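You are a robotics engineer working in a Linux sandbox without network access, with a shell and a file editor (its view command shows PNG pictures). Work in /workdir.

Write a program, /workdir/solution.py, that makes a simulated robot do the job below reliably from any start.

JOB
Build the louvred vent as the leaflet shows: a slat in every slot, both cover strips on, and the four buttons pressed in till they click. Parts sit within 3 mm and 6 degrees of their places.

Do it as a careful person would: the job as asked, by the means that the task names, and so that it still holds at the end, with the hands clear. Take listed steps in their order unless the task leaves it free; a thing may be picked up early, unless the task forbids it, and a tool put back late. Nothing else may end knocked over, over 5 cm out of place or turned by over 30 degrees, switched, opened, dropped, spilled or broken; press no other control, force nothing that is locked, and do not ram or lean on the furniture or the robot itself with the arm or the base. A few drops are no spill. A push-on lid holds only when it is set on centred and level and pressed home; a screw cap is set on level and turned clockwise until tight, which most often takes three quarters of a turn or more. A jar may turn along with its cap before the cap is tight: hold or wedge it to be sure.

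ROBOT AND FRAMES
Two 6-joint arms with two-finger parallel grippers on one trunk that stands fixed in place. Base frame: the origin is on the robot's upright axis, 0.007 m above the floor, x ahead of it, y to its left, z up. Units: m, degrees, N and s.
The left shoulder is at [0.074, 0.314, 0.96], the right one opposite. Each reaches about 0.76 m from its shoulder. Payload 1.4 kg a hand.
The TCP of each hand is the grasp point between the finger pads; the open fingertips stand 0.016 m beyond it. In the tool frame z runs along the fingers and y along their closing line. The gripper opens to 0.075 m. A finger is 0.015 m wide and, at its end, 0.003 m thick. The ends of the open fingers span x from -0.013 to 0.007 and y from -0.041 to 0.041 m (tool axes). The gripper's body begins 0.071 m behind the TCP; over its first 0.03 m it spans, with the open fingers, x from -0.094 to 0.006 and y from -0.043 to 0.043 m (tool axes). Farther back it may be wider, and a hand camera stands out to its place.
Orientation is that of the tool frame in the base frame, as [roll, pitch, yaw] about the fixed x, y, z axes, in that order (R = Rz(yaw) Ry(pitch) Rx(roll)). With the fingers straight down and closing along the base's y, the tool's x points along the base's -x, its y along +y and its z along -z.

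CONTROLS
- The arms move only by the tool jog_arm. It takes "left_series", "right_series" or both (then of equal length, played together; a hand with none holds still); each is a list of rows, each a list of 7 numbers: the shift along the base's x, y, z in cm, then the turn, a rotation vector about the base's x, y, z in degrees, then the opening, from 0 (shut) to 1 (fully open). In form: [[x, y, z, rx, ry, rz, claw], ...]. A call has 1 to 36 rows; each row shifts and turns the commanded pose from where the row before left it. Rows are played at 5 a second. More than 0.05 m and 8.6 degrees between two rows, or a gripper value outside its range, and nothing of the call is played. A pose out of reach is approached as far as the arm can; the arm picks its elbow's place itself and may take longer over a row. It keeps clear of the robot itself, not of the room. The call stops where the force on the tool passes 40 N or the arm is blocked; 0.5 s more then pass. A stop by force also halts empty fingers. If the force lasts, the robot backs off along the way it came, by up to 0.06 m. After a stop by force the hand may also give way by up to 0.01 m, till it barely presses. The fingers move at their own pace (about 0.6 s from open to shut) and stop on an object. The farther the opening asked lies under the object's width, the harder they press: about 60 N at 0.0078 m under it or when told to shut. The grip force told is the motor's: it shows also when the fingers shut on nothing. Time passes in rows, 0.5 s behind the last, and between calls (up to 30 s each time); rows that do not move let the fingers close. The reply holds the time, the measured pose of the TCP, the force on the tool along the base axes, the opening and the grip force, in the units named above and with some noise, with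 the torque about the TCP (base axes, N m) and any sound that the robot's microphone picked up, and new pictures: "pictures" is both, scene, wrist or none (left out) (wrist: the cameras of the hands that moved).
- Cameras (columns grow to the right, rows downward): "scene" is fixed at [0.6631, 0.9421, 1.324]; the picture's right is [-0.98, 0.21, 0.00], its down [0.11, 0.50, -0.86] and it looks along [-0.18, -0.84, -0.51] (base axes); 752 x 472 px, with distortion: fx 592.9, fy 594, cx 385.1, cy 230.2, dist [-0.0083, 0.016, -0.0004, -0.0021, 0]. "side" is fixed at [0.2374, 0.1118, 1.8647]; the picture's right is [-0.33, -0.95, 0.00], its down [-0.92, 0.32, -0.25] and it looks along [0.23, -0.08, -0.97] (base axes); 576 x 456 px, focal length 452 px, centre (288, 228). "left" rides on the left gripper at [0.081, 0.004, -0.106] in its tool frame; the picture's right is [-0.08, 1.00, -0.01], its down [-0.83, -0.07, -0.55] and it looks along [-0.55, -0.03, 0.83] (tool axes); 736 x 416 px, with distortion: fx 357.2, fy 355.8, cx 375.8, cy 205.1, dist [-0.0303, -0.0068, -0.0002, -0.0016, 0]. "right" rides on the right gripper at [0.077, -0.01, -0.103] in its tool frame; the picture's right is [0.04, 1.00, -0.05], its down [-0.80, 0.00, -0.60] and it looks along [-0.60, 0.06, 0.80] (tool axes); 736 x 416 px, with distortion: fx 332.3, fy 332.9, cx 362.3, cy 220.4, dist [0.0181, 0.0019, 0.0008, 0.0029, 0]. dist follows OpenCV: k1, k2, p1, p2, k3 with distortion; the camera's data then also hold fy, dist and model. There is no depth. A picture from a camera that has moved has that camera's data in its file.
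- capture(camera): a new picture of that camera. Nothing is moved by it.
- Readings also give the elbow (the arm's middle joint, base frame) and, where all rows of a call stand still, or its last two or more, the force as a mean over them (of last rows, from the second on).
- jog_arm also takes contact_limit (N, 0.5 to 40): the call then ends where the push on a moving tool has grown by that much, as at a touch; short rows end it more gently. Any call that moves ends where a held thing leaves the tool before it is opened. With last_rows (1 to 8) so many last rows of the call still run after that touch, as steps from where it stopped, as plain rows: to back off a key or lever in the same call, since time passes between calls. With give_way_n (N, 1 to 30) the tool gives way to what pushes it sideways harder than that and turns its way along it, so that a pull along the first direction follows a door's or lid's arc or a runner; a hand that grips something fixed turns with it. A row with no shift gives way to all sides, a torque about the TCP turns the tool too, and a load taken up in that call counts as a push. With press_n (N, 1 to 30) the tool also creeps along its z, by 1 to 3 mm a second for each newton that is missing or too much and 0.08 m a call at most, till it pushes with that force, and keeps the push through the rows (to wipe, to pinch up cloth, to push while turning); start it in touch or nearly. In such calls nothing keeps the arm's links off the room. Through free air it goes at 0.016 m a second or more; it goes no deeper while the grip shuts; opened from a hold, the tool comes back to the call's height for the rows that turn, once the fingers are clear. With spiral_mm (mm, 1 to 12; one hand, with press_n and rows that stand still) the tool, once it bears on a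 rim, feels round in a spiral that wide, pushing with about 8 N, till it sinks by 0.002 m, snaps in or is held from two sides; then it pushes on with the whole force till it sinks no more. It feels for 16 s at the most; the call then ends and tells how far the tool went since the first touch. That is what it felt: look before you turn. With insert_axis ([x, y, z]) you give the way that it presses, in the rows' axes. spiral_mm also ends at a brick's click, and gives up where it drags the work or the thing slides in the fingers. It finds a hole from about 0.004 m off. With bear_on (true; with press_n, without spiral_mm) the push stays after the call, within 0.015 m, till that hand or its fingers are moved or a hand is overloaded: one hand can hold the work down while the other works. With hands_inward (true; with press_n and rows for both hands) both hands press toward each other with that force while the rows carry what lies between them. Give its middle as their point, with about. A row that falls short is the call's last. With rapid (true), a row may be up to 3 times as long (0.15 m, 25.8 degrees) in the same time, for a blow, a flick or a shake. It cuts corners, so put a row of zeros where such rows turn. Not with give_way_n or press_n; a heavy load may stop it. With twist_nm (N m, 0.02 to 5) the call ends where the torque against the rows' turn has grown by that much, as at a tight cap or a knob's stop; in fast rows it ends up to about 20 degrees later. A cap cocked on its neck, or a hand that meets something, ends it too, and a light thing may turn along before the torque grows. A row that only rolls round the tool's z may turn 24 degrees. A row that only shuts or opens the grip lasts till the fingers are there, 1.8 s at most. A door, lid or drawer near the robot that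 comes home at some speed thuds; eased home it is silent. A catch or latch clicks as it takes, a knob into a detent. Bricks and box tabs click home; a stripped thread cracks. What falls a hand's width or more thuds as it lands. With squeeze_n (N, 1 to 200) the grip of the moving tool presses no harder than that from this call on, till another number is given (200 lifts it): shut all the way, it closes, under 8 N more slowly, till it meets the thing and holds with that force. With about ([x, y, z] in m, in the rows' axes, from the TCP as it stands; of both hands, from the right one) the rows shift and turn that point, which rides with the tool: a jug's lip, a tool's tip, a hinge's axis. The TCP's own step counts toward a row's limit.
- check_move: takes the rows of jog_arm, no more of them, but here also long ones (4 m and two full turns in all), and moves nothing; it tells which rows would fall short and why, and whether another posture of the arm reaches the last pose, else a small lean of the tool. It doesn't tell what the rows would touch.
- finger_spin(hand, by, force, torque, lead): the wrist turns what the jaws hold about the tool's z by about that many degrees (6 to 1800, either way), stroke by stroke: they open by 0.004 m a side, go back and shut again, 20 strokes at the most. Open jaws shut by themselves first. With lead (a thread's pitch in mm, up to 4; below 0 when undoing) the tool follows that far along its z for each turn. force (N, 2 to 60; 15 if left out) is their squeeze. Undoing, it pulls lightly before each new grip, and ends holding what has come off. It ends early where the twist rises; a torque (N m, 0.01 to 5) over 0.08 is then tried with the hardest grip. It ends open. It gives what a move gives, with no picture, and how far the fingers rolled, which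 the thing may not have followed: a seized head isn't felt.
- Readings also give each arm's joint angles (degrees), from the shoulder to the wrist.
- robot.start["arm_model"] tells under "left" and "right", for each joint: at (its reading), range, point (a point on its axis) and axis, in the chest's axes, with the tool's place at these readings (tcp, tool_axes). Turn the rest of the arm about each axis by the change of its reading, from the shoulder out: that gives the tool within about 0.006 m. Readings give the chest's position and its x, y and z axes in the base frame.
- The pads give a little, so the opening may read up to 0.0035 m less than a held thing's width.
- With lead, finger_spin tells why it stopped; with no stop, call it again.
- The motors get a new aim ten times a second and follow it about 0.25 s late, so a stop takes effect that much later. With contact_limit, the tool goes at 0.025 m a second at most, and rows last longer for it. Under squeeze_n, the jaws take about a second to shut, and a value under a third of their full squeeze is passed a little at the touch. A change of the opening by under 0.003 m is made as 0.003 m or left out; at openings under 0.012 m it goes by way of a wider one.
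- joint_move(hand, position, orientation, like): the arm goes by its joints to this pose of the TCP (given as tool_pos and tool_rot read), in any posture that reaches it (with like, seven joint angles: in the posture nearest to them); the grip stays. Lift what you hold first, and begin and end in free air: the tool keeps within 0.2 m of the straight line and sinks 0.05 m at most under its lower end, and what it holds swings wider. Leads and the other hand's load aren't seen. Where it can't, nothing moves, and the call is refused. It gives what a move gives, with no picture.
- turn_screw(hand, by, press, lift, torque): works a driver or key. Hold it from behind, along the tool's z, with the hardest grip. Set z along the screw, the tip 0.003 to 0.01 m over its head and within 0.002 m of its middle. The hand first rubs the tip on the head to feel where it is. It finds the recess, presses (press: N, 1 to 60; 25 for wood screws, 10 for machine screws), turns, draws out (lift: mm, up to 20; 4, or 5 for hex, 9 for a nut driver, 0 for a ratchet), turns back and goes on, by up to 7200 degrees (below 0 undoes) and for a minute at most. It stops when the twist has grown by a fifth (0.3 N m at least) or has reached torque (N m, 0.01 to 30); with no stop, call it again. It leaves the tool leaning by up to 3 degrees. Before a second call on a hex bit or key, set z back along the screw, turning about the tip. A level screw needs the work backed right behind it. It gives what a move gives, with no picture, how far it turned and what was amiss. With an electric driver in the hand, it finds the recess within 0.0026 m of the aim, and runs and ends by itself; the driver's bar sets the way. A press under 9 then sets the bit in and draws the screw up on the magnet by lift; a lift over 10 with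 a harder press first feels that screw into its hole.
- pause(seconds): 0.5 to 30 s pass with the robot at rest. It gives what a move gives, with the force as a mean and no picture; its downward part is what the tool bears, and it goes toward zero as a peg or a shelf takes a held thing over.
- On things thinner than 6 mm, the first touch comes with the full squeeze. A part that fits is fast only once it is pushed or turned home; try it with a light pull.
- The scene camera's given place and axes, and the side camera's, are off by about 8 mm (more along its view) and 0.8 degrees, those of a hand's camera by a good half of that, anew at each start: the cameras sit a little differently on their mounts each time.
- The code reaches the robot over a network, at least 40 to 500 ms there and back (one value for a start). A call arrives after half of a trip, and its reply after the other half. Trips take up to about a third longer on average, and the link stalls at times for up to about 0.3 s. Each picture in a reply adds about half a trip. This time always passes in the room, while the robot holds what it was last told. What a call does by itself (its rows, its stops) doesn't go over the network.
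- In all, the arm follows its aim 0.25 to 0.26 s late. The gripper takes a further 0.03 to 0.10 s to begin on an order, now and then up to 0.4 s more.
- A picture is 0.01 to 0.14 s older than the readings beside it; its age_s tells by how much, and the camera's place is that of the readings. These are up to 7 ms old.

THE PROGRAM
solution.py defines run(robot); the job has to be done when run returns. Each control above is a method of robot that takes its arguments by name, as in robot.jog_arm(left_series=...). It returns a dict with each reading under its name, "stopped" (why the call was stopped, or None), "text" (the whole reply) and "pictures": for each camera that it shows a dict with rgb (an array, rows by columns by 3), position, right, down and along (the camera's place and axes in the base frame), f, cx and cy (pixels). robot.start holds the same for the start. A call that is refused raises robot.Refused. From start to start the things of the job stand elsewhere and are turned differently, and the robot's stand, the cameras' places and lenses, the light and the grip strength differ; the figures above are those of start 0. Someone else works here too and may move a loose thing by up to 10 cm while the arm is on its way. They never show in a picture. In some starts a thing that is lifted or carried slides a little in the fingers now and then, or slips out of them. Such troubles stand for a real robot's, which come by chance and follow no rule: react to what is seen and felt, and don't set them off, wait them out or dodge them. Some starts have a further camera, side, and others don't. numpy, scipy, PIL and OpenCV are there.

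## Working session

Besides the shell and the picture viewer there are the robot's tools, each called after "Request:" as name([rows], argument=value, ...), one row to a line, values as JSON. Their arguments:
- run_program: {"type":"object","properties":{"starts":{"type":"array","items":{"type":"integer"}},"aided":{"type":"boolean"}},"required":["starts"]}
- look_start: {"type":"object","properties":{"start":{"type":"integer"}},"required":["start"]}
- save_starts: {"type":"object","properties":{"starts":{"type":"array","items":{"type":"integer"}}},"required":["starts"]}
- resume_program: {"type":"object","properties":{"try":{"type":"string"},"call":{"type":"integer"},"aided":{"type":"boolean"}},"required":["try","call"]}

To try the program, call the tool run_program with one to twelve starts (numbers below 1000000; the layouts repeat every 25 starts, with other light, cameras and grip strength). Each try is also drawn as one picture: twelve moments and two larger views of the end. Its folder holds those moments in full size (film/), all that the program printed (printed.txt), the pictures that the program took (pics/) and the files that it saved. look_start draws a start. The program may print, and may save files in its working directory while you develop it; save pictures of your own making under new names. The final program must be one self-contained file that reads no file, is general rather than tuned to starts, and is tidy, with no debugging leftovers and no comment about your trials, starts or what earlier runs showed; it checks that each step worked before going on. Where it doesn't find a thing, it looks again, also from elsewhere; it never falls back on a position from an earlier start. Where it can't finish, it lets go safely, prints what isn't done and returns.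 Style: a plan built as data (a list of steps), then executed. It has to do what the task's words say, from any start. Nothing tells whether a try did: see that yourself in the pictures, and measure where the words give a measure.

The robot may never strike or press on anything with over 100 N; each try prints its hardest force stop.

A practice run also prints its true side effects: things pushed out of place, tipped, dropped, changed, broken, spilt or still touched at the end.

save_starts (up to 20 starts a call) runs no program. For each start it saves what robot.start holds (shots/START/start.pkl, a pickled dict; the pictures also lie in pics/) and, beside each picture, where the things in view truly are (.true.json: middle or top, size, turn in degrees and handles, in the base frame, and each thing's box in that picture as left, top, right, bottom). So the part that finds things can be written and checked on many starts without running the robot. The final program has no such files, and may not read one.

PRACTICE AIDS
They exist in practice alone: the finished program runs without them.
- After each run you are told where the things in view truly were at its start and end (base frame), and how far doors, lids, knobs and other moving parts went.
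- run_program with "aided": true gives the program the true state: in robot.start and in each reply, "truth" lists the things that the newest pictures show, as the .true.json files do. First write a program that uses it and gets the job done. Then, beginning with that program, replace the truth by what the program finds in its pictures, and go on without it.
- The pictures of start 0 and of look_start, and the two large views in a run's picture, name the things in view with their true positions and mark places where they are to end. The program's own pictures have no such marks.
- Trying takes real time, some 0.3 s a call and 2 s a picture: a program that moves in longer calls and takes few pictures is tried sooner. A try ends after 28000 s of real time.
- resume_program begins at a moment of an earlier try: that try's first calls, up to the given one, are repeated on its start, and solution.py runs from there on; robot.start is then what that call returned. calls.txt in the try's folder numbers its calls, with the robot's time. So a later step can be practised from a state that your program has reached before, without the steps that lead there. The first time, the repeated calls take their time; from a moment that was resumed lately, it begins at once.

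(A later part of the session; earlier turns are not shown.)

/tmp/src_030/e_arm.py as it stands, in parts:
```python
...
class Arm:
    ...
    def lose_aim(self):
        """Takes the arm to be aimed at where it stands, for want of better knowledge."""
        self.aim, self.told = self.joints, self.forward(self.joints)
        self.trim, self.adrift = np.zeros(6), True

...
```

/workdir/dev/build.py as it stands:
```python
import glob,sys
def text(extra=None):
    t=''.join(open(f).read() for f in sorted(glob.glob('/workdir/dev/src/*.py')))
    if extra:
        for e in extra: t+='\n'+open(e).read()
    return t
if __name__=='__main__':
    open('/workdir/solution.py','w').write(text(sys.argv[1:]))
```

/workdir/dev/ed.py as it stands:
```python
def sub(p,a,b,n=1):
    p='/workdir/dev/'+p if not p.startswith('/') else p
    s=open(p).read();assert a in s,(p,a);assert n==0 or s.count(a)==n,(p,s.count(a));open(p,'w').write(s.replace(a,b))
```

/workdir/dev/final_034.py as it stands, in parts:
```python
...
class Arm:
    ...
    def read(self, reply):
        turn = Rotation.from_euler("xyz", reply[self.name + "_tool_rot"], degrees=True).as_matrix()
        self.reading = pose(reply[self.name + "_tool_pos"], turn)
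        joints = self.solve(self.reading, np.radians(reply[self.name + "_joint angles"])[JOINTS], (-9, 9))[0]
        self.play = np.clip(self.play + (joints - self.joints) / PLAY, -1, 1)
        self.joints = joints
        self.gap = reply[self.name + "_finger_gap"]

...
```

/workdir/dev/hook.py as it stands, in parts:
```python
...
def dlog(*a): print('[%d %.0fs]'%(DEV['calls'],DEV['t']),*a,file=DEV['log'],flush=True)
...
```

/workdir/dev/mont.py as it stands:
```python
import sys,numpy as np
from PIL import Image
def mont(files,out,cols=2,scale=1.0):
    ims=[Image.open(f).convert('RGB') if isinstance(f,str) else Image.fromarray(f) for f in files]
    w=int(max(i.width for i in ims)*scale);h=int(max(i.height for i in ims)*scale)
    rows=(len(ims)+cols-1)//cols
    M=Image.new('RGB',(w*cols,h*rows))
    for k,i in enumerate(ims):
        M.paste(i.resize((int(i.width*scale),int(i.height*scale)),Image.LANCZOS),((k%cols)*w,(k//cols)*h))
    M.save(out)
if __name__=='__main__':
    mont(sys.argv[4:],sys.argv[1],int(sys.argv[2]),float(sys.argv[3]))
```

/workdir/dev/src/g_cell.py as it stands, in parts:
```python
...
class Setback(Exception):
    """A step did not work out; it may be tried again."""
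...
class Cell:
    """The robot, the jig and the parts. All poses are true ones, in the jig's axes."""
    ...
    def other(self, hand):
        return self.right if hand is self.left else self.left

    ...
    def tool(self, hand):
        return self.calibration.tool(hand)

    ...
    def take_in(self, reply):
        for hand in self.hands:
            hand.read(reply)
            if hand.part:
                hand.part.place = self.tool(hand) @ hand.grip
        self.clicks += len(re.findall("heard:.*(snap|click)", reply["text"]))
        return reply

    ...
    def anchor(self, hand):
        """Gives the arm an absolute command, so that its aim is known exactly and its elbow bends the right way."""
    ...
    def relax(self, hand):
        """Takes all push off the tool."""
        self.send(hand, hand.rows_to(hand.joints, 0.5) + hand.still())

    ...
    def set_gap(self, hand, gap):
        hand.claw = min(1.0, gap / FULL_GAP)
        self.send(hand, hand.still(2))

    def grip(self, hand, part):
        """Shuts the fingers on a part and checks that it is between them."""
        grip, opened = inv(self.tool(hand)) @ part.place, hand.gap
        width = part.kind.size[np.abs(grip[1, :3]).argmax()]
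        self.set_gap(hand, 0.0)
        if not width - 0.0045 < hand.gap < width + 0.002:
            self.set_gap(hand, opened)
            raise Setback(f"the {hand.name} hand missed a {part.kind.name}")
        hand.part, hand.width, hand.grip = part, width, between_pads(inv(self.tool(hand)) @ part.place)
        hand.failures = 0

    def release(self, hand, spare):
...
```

View /tmp/m.png

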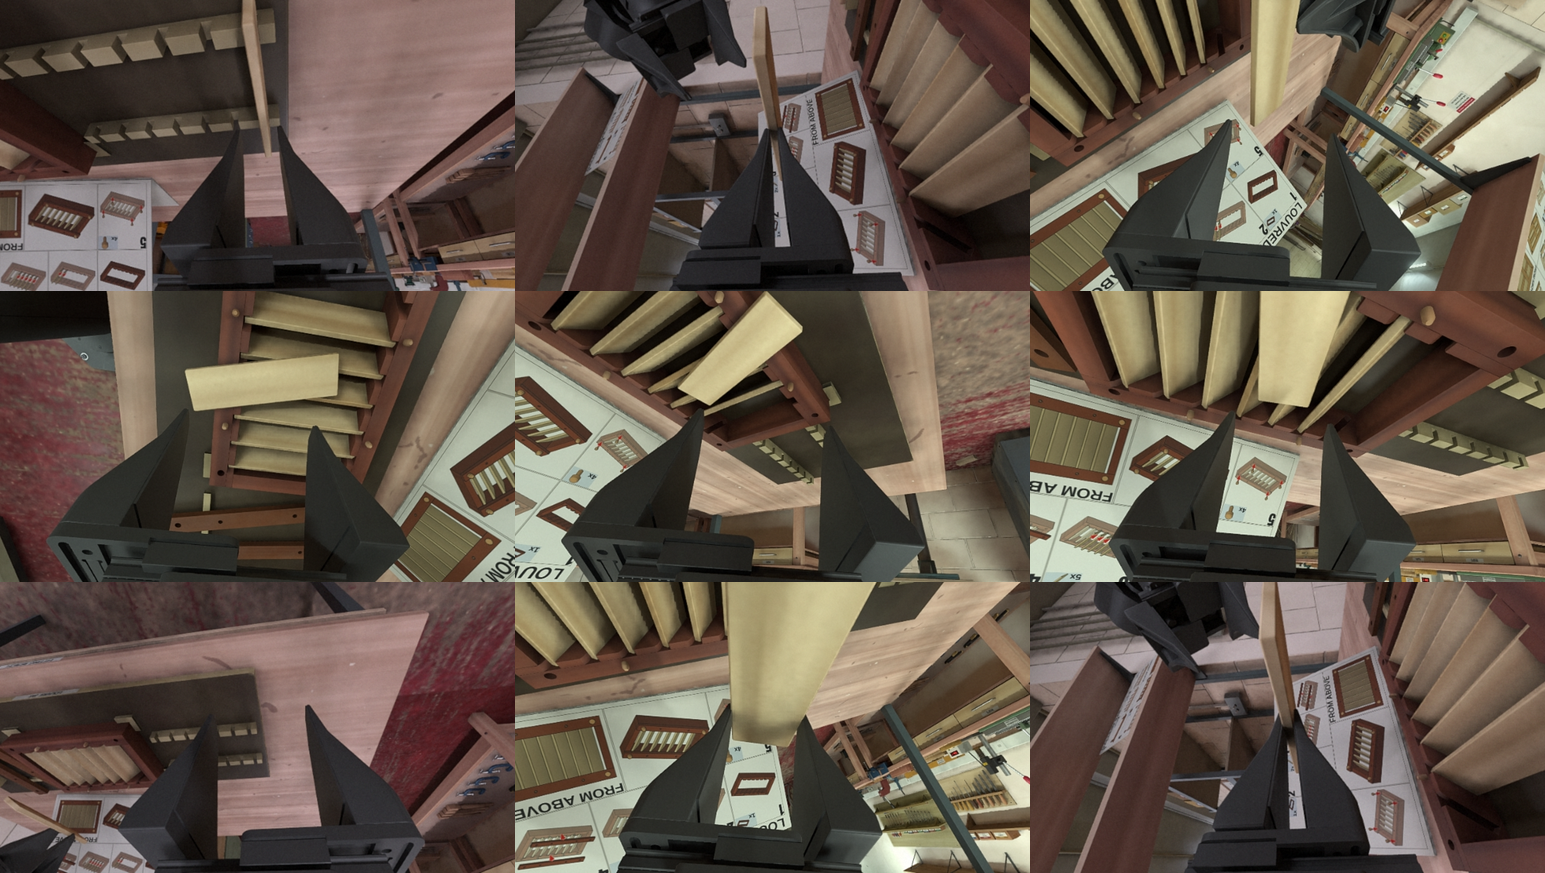

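```bash
cd /workdir; sed -n 240,254p runs/034_start28305/calls.txt | tr '\n' ';'; cat > solution.py <<'E'
def run(robot):
    s = robot.start
    print({k: s[k] for k in s if k.endswith(('gap', 'force')) or k == 'stopped'})
    for c in ('left', 'right'):
        robot.capture(camera=c)
    raise SystemExit
E
```

```text
240 508.9 s jog_arm;241 509.0 s capture;242 512.2 s jog_arm;243 513.4 s jog_arm;244 515.6 s jog_arm;245 517.9 s jog_arm;246 524.4 s jog_arm;247 524.5 s capture;248 524.6 s capture;249 531.0 s jog_arm;250 532.2 s jog_arm;251 533.0 s jog_arm;252 534.1 s pause;253 535.9 s jog_arm;254 541.9 s jog_arm;
```

Request:
resume_program(try="034_start28305", call=250)

```text
start 28305: the program ran to its end; ended at 532 s after 2 calls; force stops 0; side effects: louvre slat0 is still touched; picture: runs/035_start28305/film.png
truly, at the start (base frame, m): louvre slat middle [0.565, 0.356, 0.78], turned 90.0 degrees; louvre slat middle [0.565, 0.324, 0.78], turned 90.0 degrees; louvre slat middle [0.565, 0.292, 0.78], turned 90.0 degrees; louvre slat middle [0.565, 0.26, 0.78], turned 90.0 degrees; louvre slat middle [0.565, 0.228, 0.78], turned 90.0 degrees; louvre slat middle [0.565, 0.196, 0.78], turned 90.0 degrees; louvre slat middle [0.565, 0.164, 0.78], turned 90.0 degrees; cover strip middle [0.542, -0.225, 0.766], turned -167.0 degrees; cover strip middle [0.566, -0.294, 0.766], turned -173.0 degrees; beech button middle [0.48, -0.37, 0.772], turned -174.0 degrees; beech button middle [0.53, -0.37, 0.772], turned -72.0 degrees; beech button middle [0.58, -0.37, 0.772], turned 54.0 degrees; beech button middle [0.63, -0.37, 0.772], turned 19.0 degrees
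truly, at the end (base frame, m): louvre slat middle [0.526, 0.003, 0.926], turned 136.0 degrees; louvre slat middle [0.566, 0.046, 0.775], turned -90.0 degrees; louvre slat middle [0.565, 0.014, 0.775], turned -90.0 degrees; louvre slat middle [0.565, -0.018, 0.775], turned -90.0 degrees; louvre slat middle [0.566, -0.05, 0.775], turned -90.0 degrees; louvre slat middle [0.566, -0.082, 0.775], turned -90.0 degrees; louvre slat middle [0.566, -0.114, 0.775], turned -90.0 degrees; cover strip middle [0.542, -0.225, 0.766], turned -167.0 degrees; cover strip middle [0.566, -0.294, 0.766], turned -173.0 degrees; beech button middle [0.48, -0.37, 0.772], turned -174.0 degrees; beech button middle [0.53, -0.37, 0.772], turned -72.0 degrees; beech button middle [0.58, -0.37, 0.772], turned 54.0 degrees; beech button middle [0.63, -0.37, 0.772], turned 19.0 degrees; louvre frame middle [0.566, -0.018, 0.778], turned -90.0 degrees; louvre jig board middle [0.555, -0.018, 0.754], turned -90.0 degrees; louvre leaflet middle [0.884, -0.11, 0.866], turned -97.0 degrees
{'stopped': None, 'left_ft_force': [-0.4, -0.1, -0.3], 'left_finger_gap': 0.0054, 'left_gripper_force': 56.6, 'right_ft_force': [-2.1, -1.4, 2.2], 'right_finger_gap': 0.03, 'right_gripper_force': 0.1}
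```

```bash
cd /workdir; python3 dev/mont.py /tmp/m.png 2 1.0 $(ls runs/035_start28305/pics/*.png | tail -2)
```

```text
(no output)
```

View /tmp/m.png

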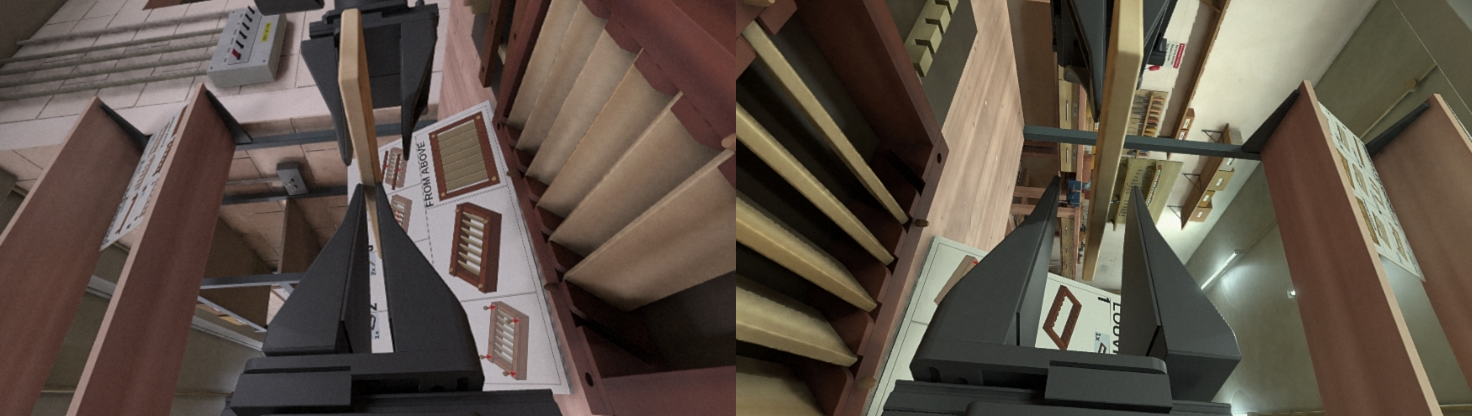

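Request:
resume_program(try="034_start28305", call=251)

```text
start 28305: the program ran to its end; ended at 533 s after 2 calls; force stops 0; side effects: louvre slat0 is still touched; picture: runs/036_start28305/film.png
truly, at the start (base frame, m): louvre slat middle [0.565, 0.356, 0.78], turned 90.0 degrees; louvre slat middle [0.565, 0.324, 0.78], turned 90.0 degrees; louvre slat middle [0.565, 0.292, 0.78], turned 90.0 degrees; louvre slat middle [0.565, 0.26, 0.78], turned 90.0 degrees; louvre slat middle [0.565, 0.228, 0.78], turned 90.0 degrees; louvre slat middle [0.565, 0.196, 0.78], turned 90.0 degrees; louvre slat middle [0.565, 0.164, 0.78], turned 90.0 degrees; cover strip middle [0.542, -0.225, 0.766], turned -167.0 degrees; cover strip middle [0.566, -0.294, 0.766], turned -173.0 degrees; beech button middle [0.48, -0.37, 0.772], turned -174.0 degrees; beech button middle [0.53, -0.37, 0.772], turned -72.0 degrees; beech button middle [0.58, -0.37, 0.772], turned 54.0 degrees; beech button middle [0.63, -0.37, 0.772], turned 19.0 degrees
truly, at the end (base frame, m): louvre slat middle [0.526, 0.001, 0.923], turned 154.0 degrees; louvre slat middle [0.566, 0.046, 0.775], turned -90.0 degrees; louvre slat middle [0.565, 0.014, 0.775], turned -90.0 degrees; louvre slat middle [0.565, -0.018, 0.775], turned -90.0 degrees; louvre slat middle [0.566, -0.05, 0.775], turned -90.0 degrees; louvre slat middle [0.566, -0.082, 0.775], turned -90.0 degrees; louvre slat middle [0.566, -0.114, 0.775], turned -90.0 degrees; cover strip middle [0.542, -0.225, 0.766], turned -167.0 degrees; cover strip middle [0.566, -0.294, 0.766], turned -173.0 degrees; beech button middle [0.48, -0.37, 0.772], turned -174.0 degrees; beech button middle [0.53, -0.37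, 0.772], turned -72.0 degrees; beech button middle [0.58, -0.37, 0.772], turned 54.0 degrees; beech button middle [0.63, -0.37, 0.772], turned 19.0 degrees; louvre frame middle [0.566, -0.018, 0.778], turned -90.0 degrees; louvre jig board middle [0.555, -0.018, 0.754], turned -90.0 degrees; louvre leaflet middle [0.884, -0.11, 0.866], turned -97.0 degrees
{'stopped': 'stopped in row 2 (left hand): the held thing left the tool; the commanded pose is now the measured one', 'left_ft_force': [-0.5, -0.1, -0.1], 'left_mean force': [0.25, 0.16, 0.09], 'left_finger_gap': 0.0, 'left_gripper_force': 43.1, 'right_ft_force': [1.0, -0.3, 0.7], 'right_mean force': [-0.12, 0.15, -0.54], 'right_finger_gap': 0.006, 'right_gripper_force': 57.0}
```

```bash
cd /workdir/dev && python3 - <<'E'
exec(open('ed.py').read())
sub('src/g_cell.py','''        self.set_gap(hand, 0.0)
        if not width - 0.0045''','''        try:
            self.set_gap(hand, 0.0)
        except Setback:
            if part.known:
                raise
            self.set_gap(hand, 0.0)     # the other hand has just lost it, but this one may have caught it
        if not width - 0.0045''')
sub('src/g_cell.py','''        hand.failures = 0
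''','''        hand.failures, part.known = 0, True
''')
E
cd /workdir; python3 dev/build.py; diff dev/final_034.py solution.py; grep -n "def lose_aim" -A8 solution.py; grep -n "def still" -A6 solution.py; grep -n "    def shift" -A8 solution.py; grep -n "    def travel" -A17 solution.py
```

```text
1354c1354,1359
<         self.set_gap(hand, 0.0)
---
>         try:
>             self.set_gap(hand, 0.0)
>         except Setback:
>             if part.known:
>                 raise
>             self.set_gap(hand, 0.0)     # the other hand has just lost it, but this one may have caught it
1359c1364
<         hand.failures = 0
---
>         hand.failures, part.known = 0, True
850:    def lose_aim(self):
851-        """Takes the arm to be aimed at where it stands, for want of better knowledge."""
852-        self.aim, self.told = self.joints, self.forward(self.joints)
853-        self.trim, self.adrift = np.zeros(6), True
854-
855-    def read(self, reply):
856-        turn = Rotation.from_euler("xyz", reply[self.name + "_tool_rot"], degrees=True).as_matrix()
857-        self.reading = pose(reply[self.name + "_tool_pos"], turn)
858-        joints = self.solve(self.reading, np.radians(reply[self.name + "_joint angles"])[JOINTS], (-9, 9))[0]
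933:    def still(self, count=1):
934-        return [[0.0] * 6 + [self.claw]] * count
935-
936-
937-# ---------------------------------------------------------------- calibration
938-# A hand's errors, in rows of six: joint offsets, sag per N m, backlash, the twist about the shoulder
939-# by which the arm was trued up, and its camera's twist about the TCP.
1338:    def shift(self, hand, *vectors, pace=0.3):
1339-        """Moves the tool along straight legs, as far as the arm reaches."""
1340-        here, joints, rows = self.tool(hand), hand.joints, []
1341-        for total in np.cumsum(vectors, axis=0):
1342-            before, joints = joints, self.calibration.joints_for(hand, pose(total) @ here, 0.5 * DEG, joints)[0]
1343-            rows += hand.rows_to(hand.aim_for(joints, before), pace)
1344-        self.send(hand, rows)
1345-
1346-    def set_gap(self, hand, gap):
1305:    def travel(self, hand, tool, gap=None, may_ask_way=True):
1306-        """Goes to a pose through free air; if the other hand is in the way, that one is parked first."""
1307-        room, route = self.best_route(hand, tool)
1308-        if may_ask_way and (room < -0.003 or self.crowded(hand, tool, 0.012)):
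1309-            self.park(self.other(hand), may_ask_way=False)
1310-            room, route = self.best_route(hand, tool)
1311-        if room < -0.015:
1312-            raise Setback(f"the {hand.name} hand has no free way")
1313-        if gap is not None:
1314-            hand.claw = gap / FULL_GAP
1315-        hand.trim = np.zeros(6)
1316-        aims = route[1:-1] + [hand.aim_for(route[-1], route[-2])]
1317-        self.send(hand, [row for aim in aims for row in hand.rows_to(aim, 0.8)] + hand.still())
1318-        self.check_arrival(hand, route[-1])
1319-        if hand.adrift and clearance(self.moving(hand, self.tool(hand)), self.obstacles(hand)) > 0.02:
1320-            self.anchor(hand)
1321-
1322-    def go_by_readings(self, hand, tool):
```

Request:
run_program(starts=[28305], aided=true)

```text
start 28305: the program ran to its end; ended at 886 s after 413 calls; force stops 0; side effects: none; picture: runs/037_start28305/film.png
truly, at the start (base frame, m): louvre slat middle [0.565, 0.356, 0.78], turned 90.0 degrees; louvre slat middle [0.565, 0.324, 0.78], turned 90.0 degrees; louvre slat middle [0.565, 0.292, 0.78], turned 90.0 degrees; louvre slat middle [0.565, 0.26, 0.78], turned 90.0 degrees; louvre slat middle [0.565, 0.228, 0.78], turned 90.0 degrees; louvre slat middle [0.565, 0.196, 0.78], turned 90.0 degrees; louvre slat middle [0.565, 0.164, 0.78], turned 90.0 degrees; cover strip middle [0.542, -0.225, 0.766], turned -167.0 degrees; cover strip middle [0.566, -0.294, 0.766], turned -173.0 degrees; beech button middle [0.48, -0.37, 0.772], turned -174.0 degrees; beech button middle [0.53, -0.37, 0.772], turned -72.0 degrees; beech button middle [0.58, -0.37, 0.772], turned 54.0 degrees; beech button middle [0.63, -0.37, 0.772],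 turned 19.0 degrees
truly, at the end (base frame, m): louvre slat middle [0.565, 0.078, 0.775], turned -90.0 degrees; louvre slat middle [0.565, 0.046, 0.775], turned -90.0 degrees; louvre slat middle [0.565, 0.014, 0.775], turned -90.0 degrees; louvre slat middle [0.565, -0.018, 0.775], turned -90.0 degrees; louvre slat middle [0.565, -0.05, 0.775], turned -90.0 degrees; louvre slat middle [0.565, -0.082, 0.775], turned -90.0 degrees; louvre slat middle [0.565, -0.114, 0.775], turned -90.0 degrees; cover strip middle [0.647, -0.017, 0.8], turned -90.0 degrees; cover strip middle [0.483, -0.018, 0.8], turned -90.0 degrees; beech button middle [0.483, 0.1, 0.802], turned -127.0 degrees; beech button middle [0.483, -0.136, 0.802], turned -39.0 degrees; beech button middle [0.647, -0.135, 0.802], turned 81.0 degrees; beech button middle [0.647, 0.101, 0.802], turned 82.0 degrees
slat 7: the slat is not home
The vent is built.
```

```bash
cd /workdir; cp solution.py dev/final_038.py; cat > dev/x_catch.py <<'E'
_set_gap=Cell.set_gap
_modes=['catch','drop','catch','catch']
def set_gap_(self,hand,gap):
    o=self.other(hand)
    if gap==0 and o.part and not hand.part and _modes:
        m=_modes.pop(0);dlog('CHAOS',m)
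        jog=lambda h,rows:self.take_in(self.robot.jog_arm(pictures='none',**{h.name+'_series':rows}))
        back=(-self.tool(o)[:3,2]*1.2).round(2).tolist()
        if m=='catch': _set_gap(self,hand,0.)
        else: b2=(-self.tool(hand)[:3,2]*1.5).round(2).tolist();jog(hand,[b2+[0,0,0,.4]]*2)
        jog(o,[[0]*6+[.4]]*2);jog(o,[back+[0,0,0,.4]]*2);jog(o,[[0]*7]*2);hand.lose_aim()
    _set_gap(self,hand,gap)
Cell.set_gap=set_gap_
E
echo "dict(extra='x_catch.py',until=5)" > dev/cfg.txt; python3 dev/build.py dev/hook.py
```

```text
(no output)
```

Request:
run_program(starts=[5], aided=true)

```text
start 5: the program ran to its end; ended at 350 s after 150 calls; force stops 0; side effects: none; picture: runs/038_start5/film.png
truly, at the start (base frame, m): louvre slat middle [0.565, 0.356, 0.78], turned 90.0 degrees; louvre slat middle [0.565, 0.324, 0.78], turned 90.0 degrees; louvre slat middle [0.565, 0.292, 0.78], turned 90.0 degrees; louvre slat middle [0.565, 0.26, 0.78], turned 90.0 degrees; louvre slat middle [0.565, 0.228, 0.78], turned 90.0 degrees; louvre slat middle [0.565, 0.196, 0.78], turned 90.0 degrees; louvre slat middle [0.565, 0.164, 0.78], turned 90.0 degrees; cover strip middle [0.542, -0.225, 0.766], turned -167.0 degrees; cover strip middle [0.566, -0.294, 0.766], turned -173.0 degrees; beech button middle [0.48, -0.37, 0.772], turned -174.0 degrees; beech button middle [0.53, -0.37, 0.772], turned -72.0 degrees; beech button middle [0.58, -0.37, 0.772], turned 54.0 degrees; beech button middle [0.63, -0.37, 0.772], turned 19.0 degrees
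truly, at the end (base frame, m): louvre slat middle [0.565, 0.356, 0.78], turned 90.0 degrees; louvre slat middle [0.565, 0.324, 0.78], turned 90.0 degrees; louvre slat middle [0.565, 0.292, 0.78], turned 90.0 degrees; louvre slat middle [0.565, 0.26, 0.78], turned 90.0 degrees; louvre slat middle [0.565, 0.228, 0.78], turned 90.0 degrees; louvre slat middle [0.428, -0.016, 0.774], turned 180.0 degrees; louvre slat middle [0.566, -0.114, 0.775], turned -90.0 degrees; cover strip middle [0.542, -0.225, 0.766], turned -167.0 degrees; cover strip middle [0.566, -0.294, 0.766], turned -173.0 degrees; beech button middle [0.48, -0.37, 0.772], turned -174.0 degrees; beech button middle [0.53, -0.37, 0.772], turned -72.0 degrees; beech button middle [0.58, -0.37, 0.772], turned 54.0 degrees; beech button middle [0.63, -0.37, 0.772], turned 19.0 degrees; louvre frame middle [0.565, -0.018, 0.778], turned -90.0 degrees; louvre jig board middle [0.555, -0.018, 0.754], turned -90.0 degrees; green t-shirt middle [0.715, -0.018, 0.696], its own corners (two of the hem, then the upper outer ends) [[0.348, -0.267, 0.696], [0.348, 0.231, 0.696], [0.897, 0.344, 0.695], [0.898, -0.38, 0.695]], the middle of its top edge [1.028, -0.018, 0.696], 100% lying open
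slat 2: the right hand missed a slat
slat 2: the left hand was held up
slat 2: the left hand was held up
slat 2: the left hand was held up
slat 2: the left hand was held up
slat 2: the left hand was held up
slat 2: the left hand was held up
LEFT ['slat 2', 'slat 3']
```

```bash
cd /workdir; cp dev/final_038.py solution.py; awk '/CHAOS drop/{p=1} p' runs/038_start5/dev.txt | sed 's/  */ /g' | cut -c1-220 | head -60; grep -n "def check_arrival" -A4 solution.py; grep -n "    def room_along" -A27 solution.py; grep -n "    def park" -A8 solution.py;grep -n "    def forearm" -A24 solution.py
```

```text
[87 191s] CHAOS drop
[95 200s] TROUBLE Setback('the right hand missed a slat')
[95 200s] STEP 3 slat 2 ck 5
[100 215s] look 23 left 2071 0.66 [ 0.01 0.12 -0.12 -0.02 -0.03 0.05]
[100 215s] TRUTH slat [-25. 6. 30.] yaw 0.0 tilt 85 off 106
[102 220s] look 24 left 1126 0.75 [-0.15 -0.02 -0.04 -0.1 -0.07 -0.09]
[104 225s] look 25 left 1434 0.7 [-0.07 0.14 0.38 -0.07 0.07 0.05]
[104 225s] recognise slat 3 views to 25 True [-25. 6. 30.] [ 86. 5. -27.]
[106 233s] look 26 left 1715 0.7 [-0.06 -0.15 -0.38 -0.03 0.01 -0.04]
[106 233s] slat [(106, 0.81)] moved [ 0.32 0. -0.09 0.15 0.08 -0.06] sd [0.56 0.32 0.57]
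[107 236s] lead l take err [-0.8 -0.4 -1. 0.1 0.1 -0. ] gap 56.0
[108 238s] grip left None 40.6
[114 254s] look 27 left 932 0.7 [-0.23 0.17 -0.09 0.02 -0.02 0.07]
[114 254s] look 27 right 1107 0.79 [-0.35 -0.03 -0.27 -0.08 -0.03 -0.04]
[114 254s] slat [(72, 0.76), (96, 0.81)] moved [-0.59 0.13 -1.2 -0.16 0.77 0.09] sd [0.83 0.38 0.35]
[115 261s] lead r hand_over err [-2.4 1.5 -2.4 0.1 0.3 0.3] gap 29.9
[116 262s] lead r settle err [ 0.9 -0.6 -0.9 -0.2 0.1 -0.1] gap 29.9
[116 262s] CHAOS catch
[121 268s] grip right None 6.1
[126 280s] TROUBLE Setback('the left hand was held up')
[126 280s] STEP 3 slat 2 ck 6
[129 285s] TROUBLE Setback('the left hand was held up')
[129 285s] STEP 3 slat 2 ck 7
[132 289s] TROUBLE Setback('the left hand was held up')
[132 289s] STEP 3 slat 2 ck 8
[134 296s] TROUBLE Setback('the left hand was held up')
[134 296s] STEP 3 slat 2 ck 9
[137 307s] lead r put_down err [-1.8 -1.6 -1.9 -0.1 0.4 0.2] gap 6.1
[141 317s] look 28 right 2149 0.77 [-0.56 0.08 -0.21 0. -0.01 0.02]
[141 317s] TRUTH slat [-137. 2. 21.] yaw 180.0 tilt 0 off 169
[143 324s] look 29 right 977 0.76 [-0.64 0.19 -0.19 -0.08 0.08 -0.02]
[145 331s] look 30 right 2094 0.76 [-0.03 0.24 -0.1 0.07 -0.04 0.04]
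[145 331s] recognise slat 3 views to 30 True [-137. 2. 21.] [ 0. -0. -90.]
[148 347s] TROUBLE Setback('the left hand was held up')
[148 347s] STEP 3 slat 2 ck 10
[150 350s] TROUBLE Setback('the left hand was held up')
[150 350s] LEFT ['slat 2', 'slat 3']
[150 350s] END cpu 54.198388887
1269:    def check_arrival(self, hand, joints):
1270-        if np.linalg.norm((hand.forward(joints) - hand.reading)[:3, 3]) > 0.018:
1271-            self.relax(hand)
1272-            raise Setback(f"the {hand.name} hand was held up")
1273-
1278:    def room_along(self, hand, route):
1279-        """The least clearance on the way through these postures, less what is wanted away from its two ends."""
1280-        obstacles, worst = self.obstacles(hand), 1.0
1281-        ends = [hand.forward(route[i])[:3, 3] for i in (0, -1)]
1282-        rooms = [min(self.room(hand, route[i], obstacles), 0.005) - 0.003 for i in (0, -1)]
1283-        for a, b in zip(route, route[1:]):
1284-            for share in np.linspace(0, 1, 3 + int(np.abs(b - a).max() / (3 * DEG)))[1:]:
1285-                joints = a + (b - a) * share
1286-                wanted = min(rooms + 0.25 * np.linalg.norm(hand.forward(joints)[:3, 3] - ends, axis=1))
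1287-                worst = min(worst, self.room(hand, joints, obstacles) - min(wanted, 0.02))
1288-        return worst
1289-
1290-    def best_route(self, hand, tool):
1291-        """The room on a way to a pose that rises and draws back as far as needed, and that way's postures."""
1292-        goal, here = self.joints_for(hand, tool), self.tool(hand)
1293-        routes = []
1294-        for steps in ((0, 0), (0, 1), (1, 0), (1, 1), (0, 2), (2, 0), (2, 2), (1, 3), (3, 1), (3, 3), (4, 4)):
1295-            route = [hand.joints, goal]
1296-            for n, end in zip(steps, (here, tool)):
1297-                back = unit((self.shoulder(hand) - end[:3, 3]) * [1, 1, 0])
1298-                via = pose(Z * 0.04 * min(n, 3) + back * 0.012 * n * (n - 1)) @ end
1299-                route[-1:-1] = [self.calibration.joints_for(hand, via, 2 * DEG)[0]] if n else []
1300-            routes.append((self.room_along(hand, route), route))
1301-            if routes[-1][0] > 0:
1302-                break
1303-        return max(routes, key=lambda entry: entry[0])
1304-
1305-    def travel(self, hand, tool, gap=None, may_ask_way=True):
1330:    def park(self, hand, may_ask_way=True):
1331-        """Draws a hand back, high and to its own side."""
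1332-        tool = pose((0.3, 0.4 * hand.side, 0.98), pointing(0, 8))
1333-        if not self.calibration.knows(hand):
1334-            self.go_by_readings(hand, tool)
1335-        elif np.linalg.norm(hand.reading[:3, 3] - tool[:3, 3]) > 0.06:
1336-            self.travel(hand, inv(self.calibration.jig) @ tool, may_ask_way=may_ask_way)
1337-
1338-    def shift(self, hand, *vectors, pace=0.3):
1167:    def forearm(self, hand, joints):
1168-        _, points, axes = hand.chain(joints)
1169-        along = unit(points[3] - points[2])
1170-        place = pose(points[2], squared([np.cross(axes[2], along), axes[2], along]))
1171-        return [Body(FOREARM, inv(self.calibration.jig) @ place)]
1172-
1173-    def obstacles(self, hand):
1174-        other = self.other(hand)
1175-        arm = gripper(self.tool(other), other.gap) + self.forearm(other, other.joints)
1176-        return self.bodies([hand.part]) + arm + [Body(BACKDROP)]
1177-
1178-    def room(self, hand, joints, obstacles, gap=None):
1179-        """The clearance of the hand, its load and its forearm in a posture."""
1180-        tool = self.calibration.tool(hand, joints)
1181-        return clearance(self.moving(hand, tool, gap) + self.forearm(hand, joints), obstacles)
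1182-
1183-    def moving(self, hand, tool, gap=None):
1184-        load = [Body(hand.part.shape, tool @ hand.grip)] if hand.part else []
1185-        return gripper(tool, hand.gap if gap is None else gap) + load
1186-
1187-    def crowded(self, hand, tool, distance):
1188-        """Whether the hand would there be within this distance of the other hand."""
1189-        other = self.other(hand)
1190-        return clearance(self.moving(hand, tool), self.moving(other, self.tool(other)), distance) < distance
1191-
```

View /workdir/runs/038_start5/film.png

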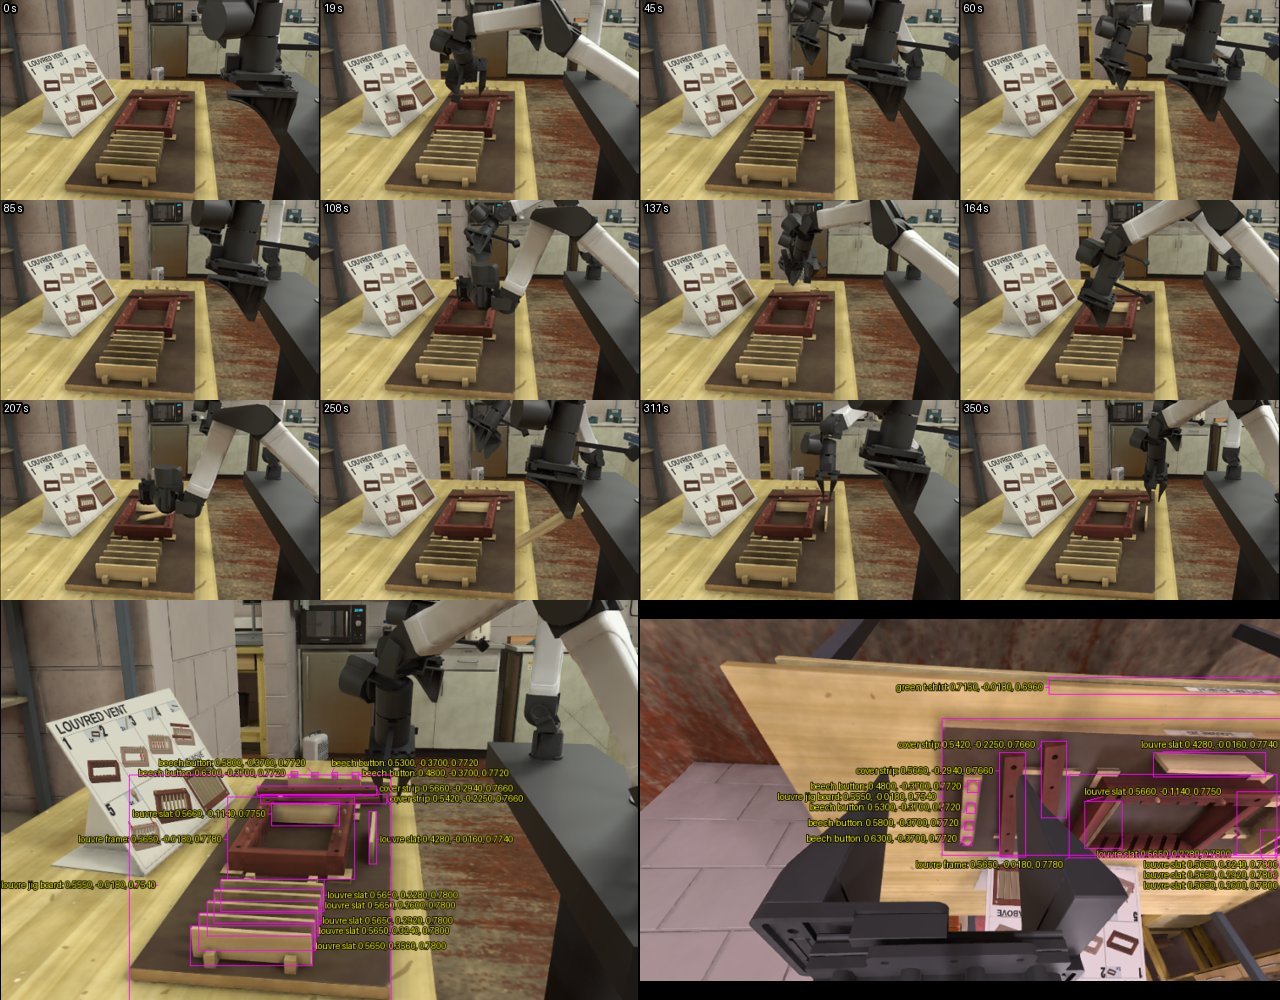

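```bash
cd /workdir/dev && python3 - <<'E'
exec(open('ed.py').read())
sub('src/g_cell.py','''            self.relax(hand)
            raise Setback(f"the {hand.name} hand was held up")''','''            self.anchor(hand)
            raise Setback(f"the {hand.name} hand was held up")''')
E
cd /workdir; grep -n "check_arrival" dev/src/*.py; grep -n "def relax" -A3 dev/src/g_cell.py; grep -l "held up" runs/*/printed.txt; sed -i "s/_modes=\['catch','drop','catch','catch'\]/_modes=['catch','drop','catch','drop','none','drop','none']/; s/^        jog=lambda/        if m=='none': return _set_gap(self,hand,gap)\n        jog=lambda/" dev/x_catch.py; echo "dict(extra='x_catch.py',until=6)" > dev/cfg.txt; python3 dev/build.py dev/hook.py
```

```text
dev/src/g_cell.py:184:            self.check_arrival(hand, hand.joints + short)
dev/src/g_cell.py:188:    def check_arrival(self, hand, joints):
dev/src/g_cell.py:237:        self.check_arrival(hand, route[-1])
193:    def relax(self, hand):
194-        """Takes all push off the tool."""
195-        self.send(hand, hand.rows_to(hand.joints, 0.5) + hand.still())
196-
runs/021_start8/printed.txt
runs/022_start16/printed.txt
runs/027_start28/printed.txt
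runs/028_start28/printed.txt
runs/038_start5/printed.txt
```

Request:
run_program(starts=[5,13,20], aided=true)

```text
start 5: the program ran to its end; ended at 710 s after 302 calls; force stops 0; side effects: none; picture: runs/039_start5/film.png
truly, at the start (base frame, m): louvre slat middle [0.565, 0.356, 0.78], turned 90.0 degrees; louvre slat middle [0.565, 0.324, 0.78], turned 90.0 degrees; louvre slat middle [0.565, 0.292, 0.78], turned 90.0 degrees; louvre slat middle [0.565, 0.26, 0.78], turned 90.0 degrees; louvre slat middle [0.565, 0.228, 0.78], turned 90.0 degrees; louvre slat middle [0.565, 0.196, 0.78], turned 90.0 degrees; louvre slat middle [0.565, 0.164, 0.78], turned 90.0 degrees; cover strip middle [0.542, -0.225, 0.766], turned -167.0 degrees; cover strip middle [0.566, -0.294, 0.766], turned -173.0 degrees; beech button middle [0.48, -0.37, 0.772], turned -174.0 degrees; beech button middle [0.53, -0.37, 0.772], turned -72.0 degrees; beech button middle [0.58, -0.37, 0.772], turned 54.0 degrees; beech button middle [0.63, -0.37, 0.772], turned 19.0 degrees
truly, at the end (base frame, m): louvre slat middle [0.565, 0.356, 0.78], turned 90.0 degrees; louvre slat middle [0.565, 0.324, 0.78], turned 90.0 degrees; louvre slat middle [0.565, 0.292, 0.78], turned 90.0 degrees; louvre slat middle [0.565, -0.018, 0.775], turned -90.0 degrees; louvre slat middle [0.565, -0.05, 0.775], turned -90.0 degrees; louvre slat middle [0.566, -0.082, 0.775], turned -90.0 degrees; louvre slat middle [0.566, -0.114, 0.775], turned -90.0 degrees; cover strip middle [0.542, -0.225, 0.766], turned -167.0 degrees; cover strip middle [0.566, -0.294, 0.766], turned -173.0 degrees; beech button middle [0.48, -0.37, 0.772], turned -174.0 degrees; beech button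 middle [0.53, -0.37, 0.772], turned -72.0 degrees; beech button middle [0.58, -0.37, 0.772], turned 54.0 degrees; beech button middle [0.63, -0.37, 0.772], turned 19.0 degrees; louvre frame middle [0.565, -0.018, 0.778], turned -90.0 degrees; louvre jig board middle [0.555, -0.018, 0.754], turned -90.0 degrees; louvre leaflet middle [0.884, -0.11, 0.866], turned -97.0 degrees
slat 2: the right hand missed a slat
slat 2: the right hand was held up
slat 2: the right hand missed a slat
slat 2: the right hand missed a slat
LEFT []

start 13: the program ran to its end; ended at 722 s after 294 calls; force stops 0; side effects: none; picture: runs/039_start13/film.png
truly, at the start (base frame, m): louvre slat middle [0.565, 0.386, 0.782], turned 88.0 degrees; louvre slat middle [0.564, 0.354, 0.782], turned 88.0 degrees; louvre slat middle [0.563, 0.322, 0.782], turned -92.0 degrees; louvre slat middle [0.561, 0.29, 0.782], turned 88.0 degrees; louvre slat middle [0.56, 0.258, 0.782], turned 88.0 degrees; louvre slat middle [0.558, 0.226, 0.782], turned 88.0 degrees; louvre slat middle [0.557, 0.194, 0.782], turned 88.0 degrees; cover strip middle [0.547, -0.181, 0.768], turned -171.0 degrees; cover strip middle [0.524, -0.264, 0.768], turned 180.0 degrees; beech button middle [0.449, -0.336, 0.774], turned -56.0 degrees; beech button middle [0.499, -0.338, 0.774], turned 29.0 degrees; beech button middle [0.549, -0.34, 0.774], turned 121.0 degrees; beech button middle [0.599, -0.342, 0.774], turned -160.0 degrees
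truly, at the end (base frame, m): louvre slat middle [0.565, 0.386, 0.782], turned 88.0 degrees; louvre slat middle [0.564, 0.354, 0.782], turned 88.0 degrees; louvre slat middle [0.563, 0.322, 0.782], turned -92.0 degrees; louvre slat middle [0.55, 0.012, 0.777], turned 88.0 degrees; louvre slat middle [0.548, -0.02, 0.777], turned 88.0 degrees; louvre slat middle [0.547, -0.052, 0.777], turned -92.0 degrees; louvre slat middle [0.545, -0.084, 0.777], turned -92.0 degrees; cover strip middle [0.547, -0.181, 0.768], turned -171.0 degrees; cover strip middle [0.524, -0.264, 0.768], turned 180.0 degrees; beech button middle [0.449, -0.336, 0.774], turned -56.0 degrees; beech button middle [0.499, -0.338, 0.774], turned 29.0 degrees; beech button middle [0.549, -0.34, 0.774], turned 121.0 degrees; beech button middle [0.599, -0.342, 0.774], turned -160.0 degrees; louvre frame middle [0.55, 0.012, 0.78], turned -92.0 degrees; louvre jig board middle [0.539, 0.013, 0.756], turned -92.0 degrees; green t-shirt middle [0.699, 0.006, 0.698], its own corners (two of the hem, then the upper outer ends) [[0.322, -0.227, 0.697], [0.343, 0.27, 0.698], [0.897, 0.36, 0.697], [0.866, -0.364, 0.697]], the middle of its top edge [1.012, -0.008, 0.697], 100% lying open
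slat 2: the right hand missed a slat
slat 2: the left hand was held up
slat 3: the right hand missed a slat
slat 3: the slat is not home
slat 4: the right hand missed a slat
LEFT []

start 20: the program ran to its end; ended at 661 s after 277 calls; force stops 0; side effects: louvre slat3 on the floor; picture: runs/039_start20/film.png
truly, at the start (base frame, m): louvre slat middle [0.539, 0.398, 0.787], turned 96.0 degrees; louvre slat middle [0.543, 0.366, 0.787], turned 96.0 degrees; louvre slat middle [0.546, 0.334, 0.787], turned 96.0 degrees; louvre slat middle [0.549, 0.302, 0.787], turned 96.0 degrees; louvre slat middle [0.553, 0.271, 0.787], turned 96.0 degrees; louvre slat middle [0.556, 0.239, 0.787], turned 96.0 degrees; louvre slat middle [0.56, 0.207, 0.787], turned 96.0 degrees; cover strip middle [0.586, -0.19, 0.773], turned -178.0 degrees; cover strip middle [0.594, -0.264, 0.773], turned 174.0 degrees; beech button middle [0.532, -0.333, 0.779], turned -156.0 degrees; beech button middle [0.582, -0.328, 0.779], turned 2.0 degrees; beech button middle [0.631, -0.322, 0.779], turned -5.0 degrees; beech button middle [0.681, -0.317, 0.779], turned 29.0 degrees
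truly, at the end (base frame, m): louvre slat middle [0.58, 0.026, 0.782], turned -84.0 degrees; louvre slat middle [0.411, 0.006, 0.763], turned -171.0 degrees; louvre slat middle [0.583, -0.006, 0.782], turned -84.0 degrees; louvre slat middle [0.239, -0.027, 0.05], turned 173.0 degrees; louvre slat middle [0.587, -0.038, 0.782], turned -84.0 degrees; louvre slat middle [0.189, 0.068, 0.049], turned 173.0 degrees; louvre slat middle [0.589, -0.07, 0.782], turned -84.0 degrees; cover strip middle [0.586, -0.19, 0.773], turned -178.0 degrees; cover strip middle [0.594, -0.264, 0.773], turned 174.0 degrees; beech button middle [0.532, -0.333, 0.779], turned -156.0 degrees; beech button middle [0.582, -0.328, 0.779], turned 2.0 degrees; beech button middle [0.631, -0.322, 0.779], turned -5.0 degrees; beech button middle [0.681, -0.317, 0.779], turned 29.0 degrees; louvre frame middle [0.579, 0.026, 0.785], turned -84.0 degrees; louvre jig board middle [0.569, 0.025, 0.761], turned -84.0 degrees; louvre leaflet middle [0.901, -0.011, 0.873], turned -82.0 degrees
slat 2: the right hand missed a slat
slat 3: the right hand missed a slat
slat 4: the right hand missed a slat
LEFT []
```

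```bash
cd /workdir; python3 dev/build.py; awk '/CHAOS drop/{p=1} p' runs/039_start20/dev.txt | grep -E "CHAOS|TROUBLE|TRUTH|recognise|STEP" | sed 's/  */ /g' | cut -c1-150 | head -40; ls runs/039_start20/film | tr '\n' ' '
```

```text
[90 190s] CHAOS drop
[98 200s] TROUBLE Setback('the right hand missed a slat')
[98 200s] STEP 3 slat 2 ck 5
[103 214s] TRUTH slat [-181. 8. -0.] yaw -174.0 tilt 88 off 210
[107 221s] recognise slat 3 views to 25 True [-181. 7. -0.] [-25. 120. 118.]
[120 265s] CHAOS catch
[146 308s] STEP 4 slat 3 ck 6
[158 337s] CHAOS drop
[166 347s] TROUBLE Setback('the right hand missed a slat')
[166 347s] STEP 4 slat 3 ck 7
[171 361s] TRUTH slat [-347. -17. -710.] yaw 173.0 tilt 94 off 730
[171 361s] TRUTH slat [-383. 83. -711.] yaw 12.0 tilt 90 off 743
[173 364s] TRUTH slat [-348. -17. -711.] yaw 179.0 tilt 90 off 731
[175 368s] recognise slat 3 views to 35 True [201. -29. -13.] [82. 83. 60.]
[187 411s] CHAOS none
[194 426s] TRUTH slat [-347. -16. -711.] yaw 173.0 tilt 92 off 731
[200 439s] TRUTH slat [-347. -16. -710.] yaw 174.0 tilt 95 off 730
[205 446s] STEP 5 slat 4 ck 8
[218 477s] CHAOS drop
[226 486s] TROUBLE Setback('the right hand missed a slat')
[226 486s] STEP 5 slat 4 ck 9
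[231 501s] TRUTH slat [-169. -2. 3.] yaw -167.0 tilt 90 off 15
[231 501s] TRUTH slat [-346. -16. -710.] yaw 173.0 tilt 97 off 729
[235 511s] recognise slat 3 views to 45 False [-59. 19. 170.] [91. 2. -2.]
[237 528s] TRUTH slat [-346. -16. -711.] yaw 164.0 tilt 90 off 730
[239 530s] TRUTH slat [-345. -16. -710.] yaw 174.0 tilt 97 off 729
[241 535s] TRUTH slat [-344. -16. -710.] yaw 173.0 tilt 104 off 729
[241 535s] recognise slat 6 views to 48 False [-59. 19. 170.] [91. 2. -2.]
[247 576s] recognise slat 6 views to 51 True [194. 133. -18.] [69. 81. 84.]
[258 626s] CHAOS none
00_0s.png 01_25s.png 02_50s.png 03_88s.png 04_116s.png 05_150s.png 06_205s.png 07_265s.png 08_331s.png 09_431s.png 10_535s.png 11_661s.png 
```

```bash
cd /workdir/runs/039_start20; python3 /workdir/dev/mont.py /tmp/m.png 3 0.7 film/06_205s.png film/07_265s.png film/08_331s.png o/032l.jpg o/032r.jpg o/033l.jpg film/09_431s.png film/10_535s.png film/11_661s.png; awk '/STEP 4 slat 3 ck 6/{p=1} /STEP 5/{p=0} p' dev.txt | grep -v "lead" | sed 's/  */ /g; s/ sd .*//' | cut -c1-130 | head -32
```

```text
[146 308s] STEP 4 slat 3 ck 6
[148 314s] look 31 left 1352 0.74 [ 0.16 0.11 0.09 0.08 0.01 -0.05]
[148 314s] slat [(132, 0.82)] moved [ 0.14 -1.66 -0.66 -3.66 -0.04 -0.18]
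[151 320s] grip left None 6.2
[157 331s] look 32 left 1157 0.73 [ 0.13 0.27 -0.3 -0. 0.03 -0. ]
[157 331s] look 32 right 1066 0.68 [-0.28 -0.57 -0. 0.01 -0.06 0.01]
[157 331s] slat [(108, 0.8), (91, 0.78)] moved [ 0.74 -0.66 -1.57 0.82 0.76 -0.67]
[158 337s] CHAOS drop
[161 341s] jog_arm ['heard: thud, thud, thud']
[166 347s] TROUBLE Setback('the right hand missed a slat')
[166 347s] STEP 4 slat 3 ck 7
[171 361s] look 33 right 1245 0.71 [-0.3 -0.35 0.12 -0.03 -0.12 -0.02]
[171 361s] TRUTH slat [-347. -17. -710.] yaw 173.0 tilt 94 off 730
[171 361s] TRUTH slat [-383. 83. -711.] yaw 12.0 tilt 90 off 743
[173 364s] look 34 right 1259 0.71 [-0.35 -0.23 -0.07 -0.02 -0.04 0.05]
[173 364s] TRUTH slat [-348. -17. -711.] yaw 179.0 tilt 90 off 731
[175 368s] look 35 right 1942 0.71 [ 0.17 0.12 -0.08 -0.03 -0.01 0.02]
[175 368s] recognise slat 3 views to 35 True [201. -29. -13.] [82. 83. 60.]
[177 386s] look 36 left 1142 0.74 [-0.15 0.26 0.22 0.07 -0.02 -0.03]
[177 386s] slat [(127, 0.83)] moved [ 0.1 -1.73 -0.63 -3.97 -0.06 -0.1 ]
[180 392s] grip left None 6.2
[185 403s] look 37 left 1134 0.74 [ 0.13 0.15 -0.07 -0.03 -0. -0.07]
[185 403s] look 37 right 1219 0.69 [-0.43 0.35 -0.5 0.03 -0.01 0.06]
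[185 403s] slat [(111, 0.82), (110, 0.77)] moved [ 0.58 -0.23 -1.39 0.91 0.62 -0.6 ]
[187 411s] CHAOS none
[188 412s] grip right None 6.2
[194 426s] look 38 left 600 0.7 [-0.5 -0.01 -0.22 -0. -0.03 -0.03]
[194 426s] look 38 right 1369 0.71 [-0.13 0.34 0.22 -0.03 -0.03 0.06]
[194 426s] slat [(169, 0.74), (114, 0.85)] moved [-0.24 0.42 0.84 -0.53 -0.81 -0.41]
[194 426s] TRUTH slat [-347. -16. -711.] yaw 173.0 tilt 92 off 731
[200 439s] look 39 left 604 0.66 [-0.46 0.06 -0.14 0.01 -0.03 -0.02]
[200 439s] look 39 right 1253 0.66 [ 0.02 -0.14 0.31 -0.02 -0.03 -0.08]Traceback (most recent call last):
  File "/workdir/dev/mont.py", line 12, in <module>
    mont(sys.argv[4:],sys.argv[1],int(sys.argv[2]),float(sys.argv[3]))
    ~~~~^^^^^^^^^^^^^^^^^^^^^^^^^^^^^^^^^^^^^^^^^^^^^^^^^^^^^^^^^^^^^^
  File "/workdir/dev/mont.py", line 4, in mont
    ims=[Image.open(f).convert('RGB') if isinstance(f,str) else Image.fromarray(f) for f in files]
         ~~~~~~~~~~^^^
    fp = builtins.open(filename, "rb")
FileNotFoundError: [Errno 2] No such file or directory: 'o/033l.jpg'
```

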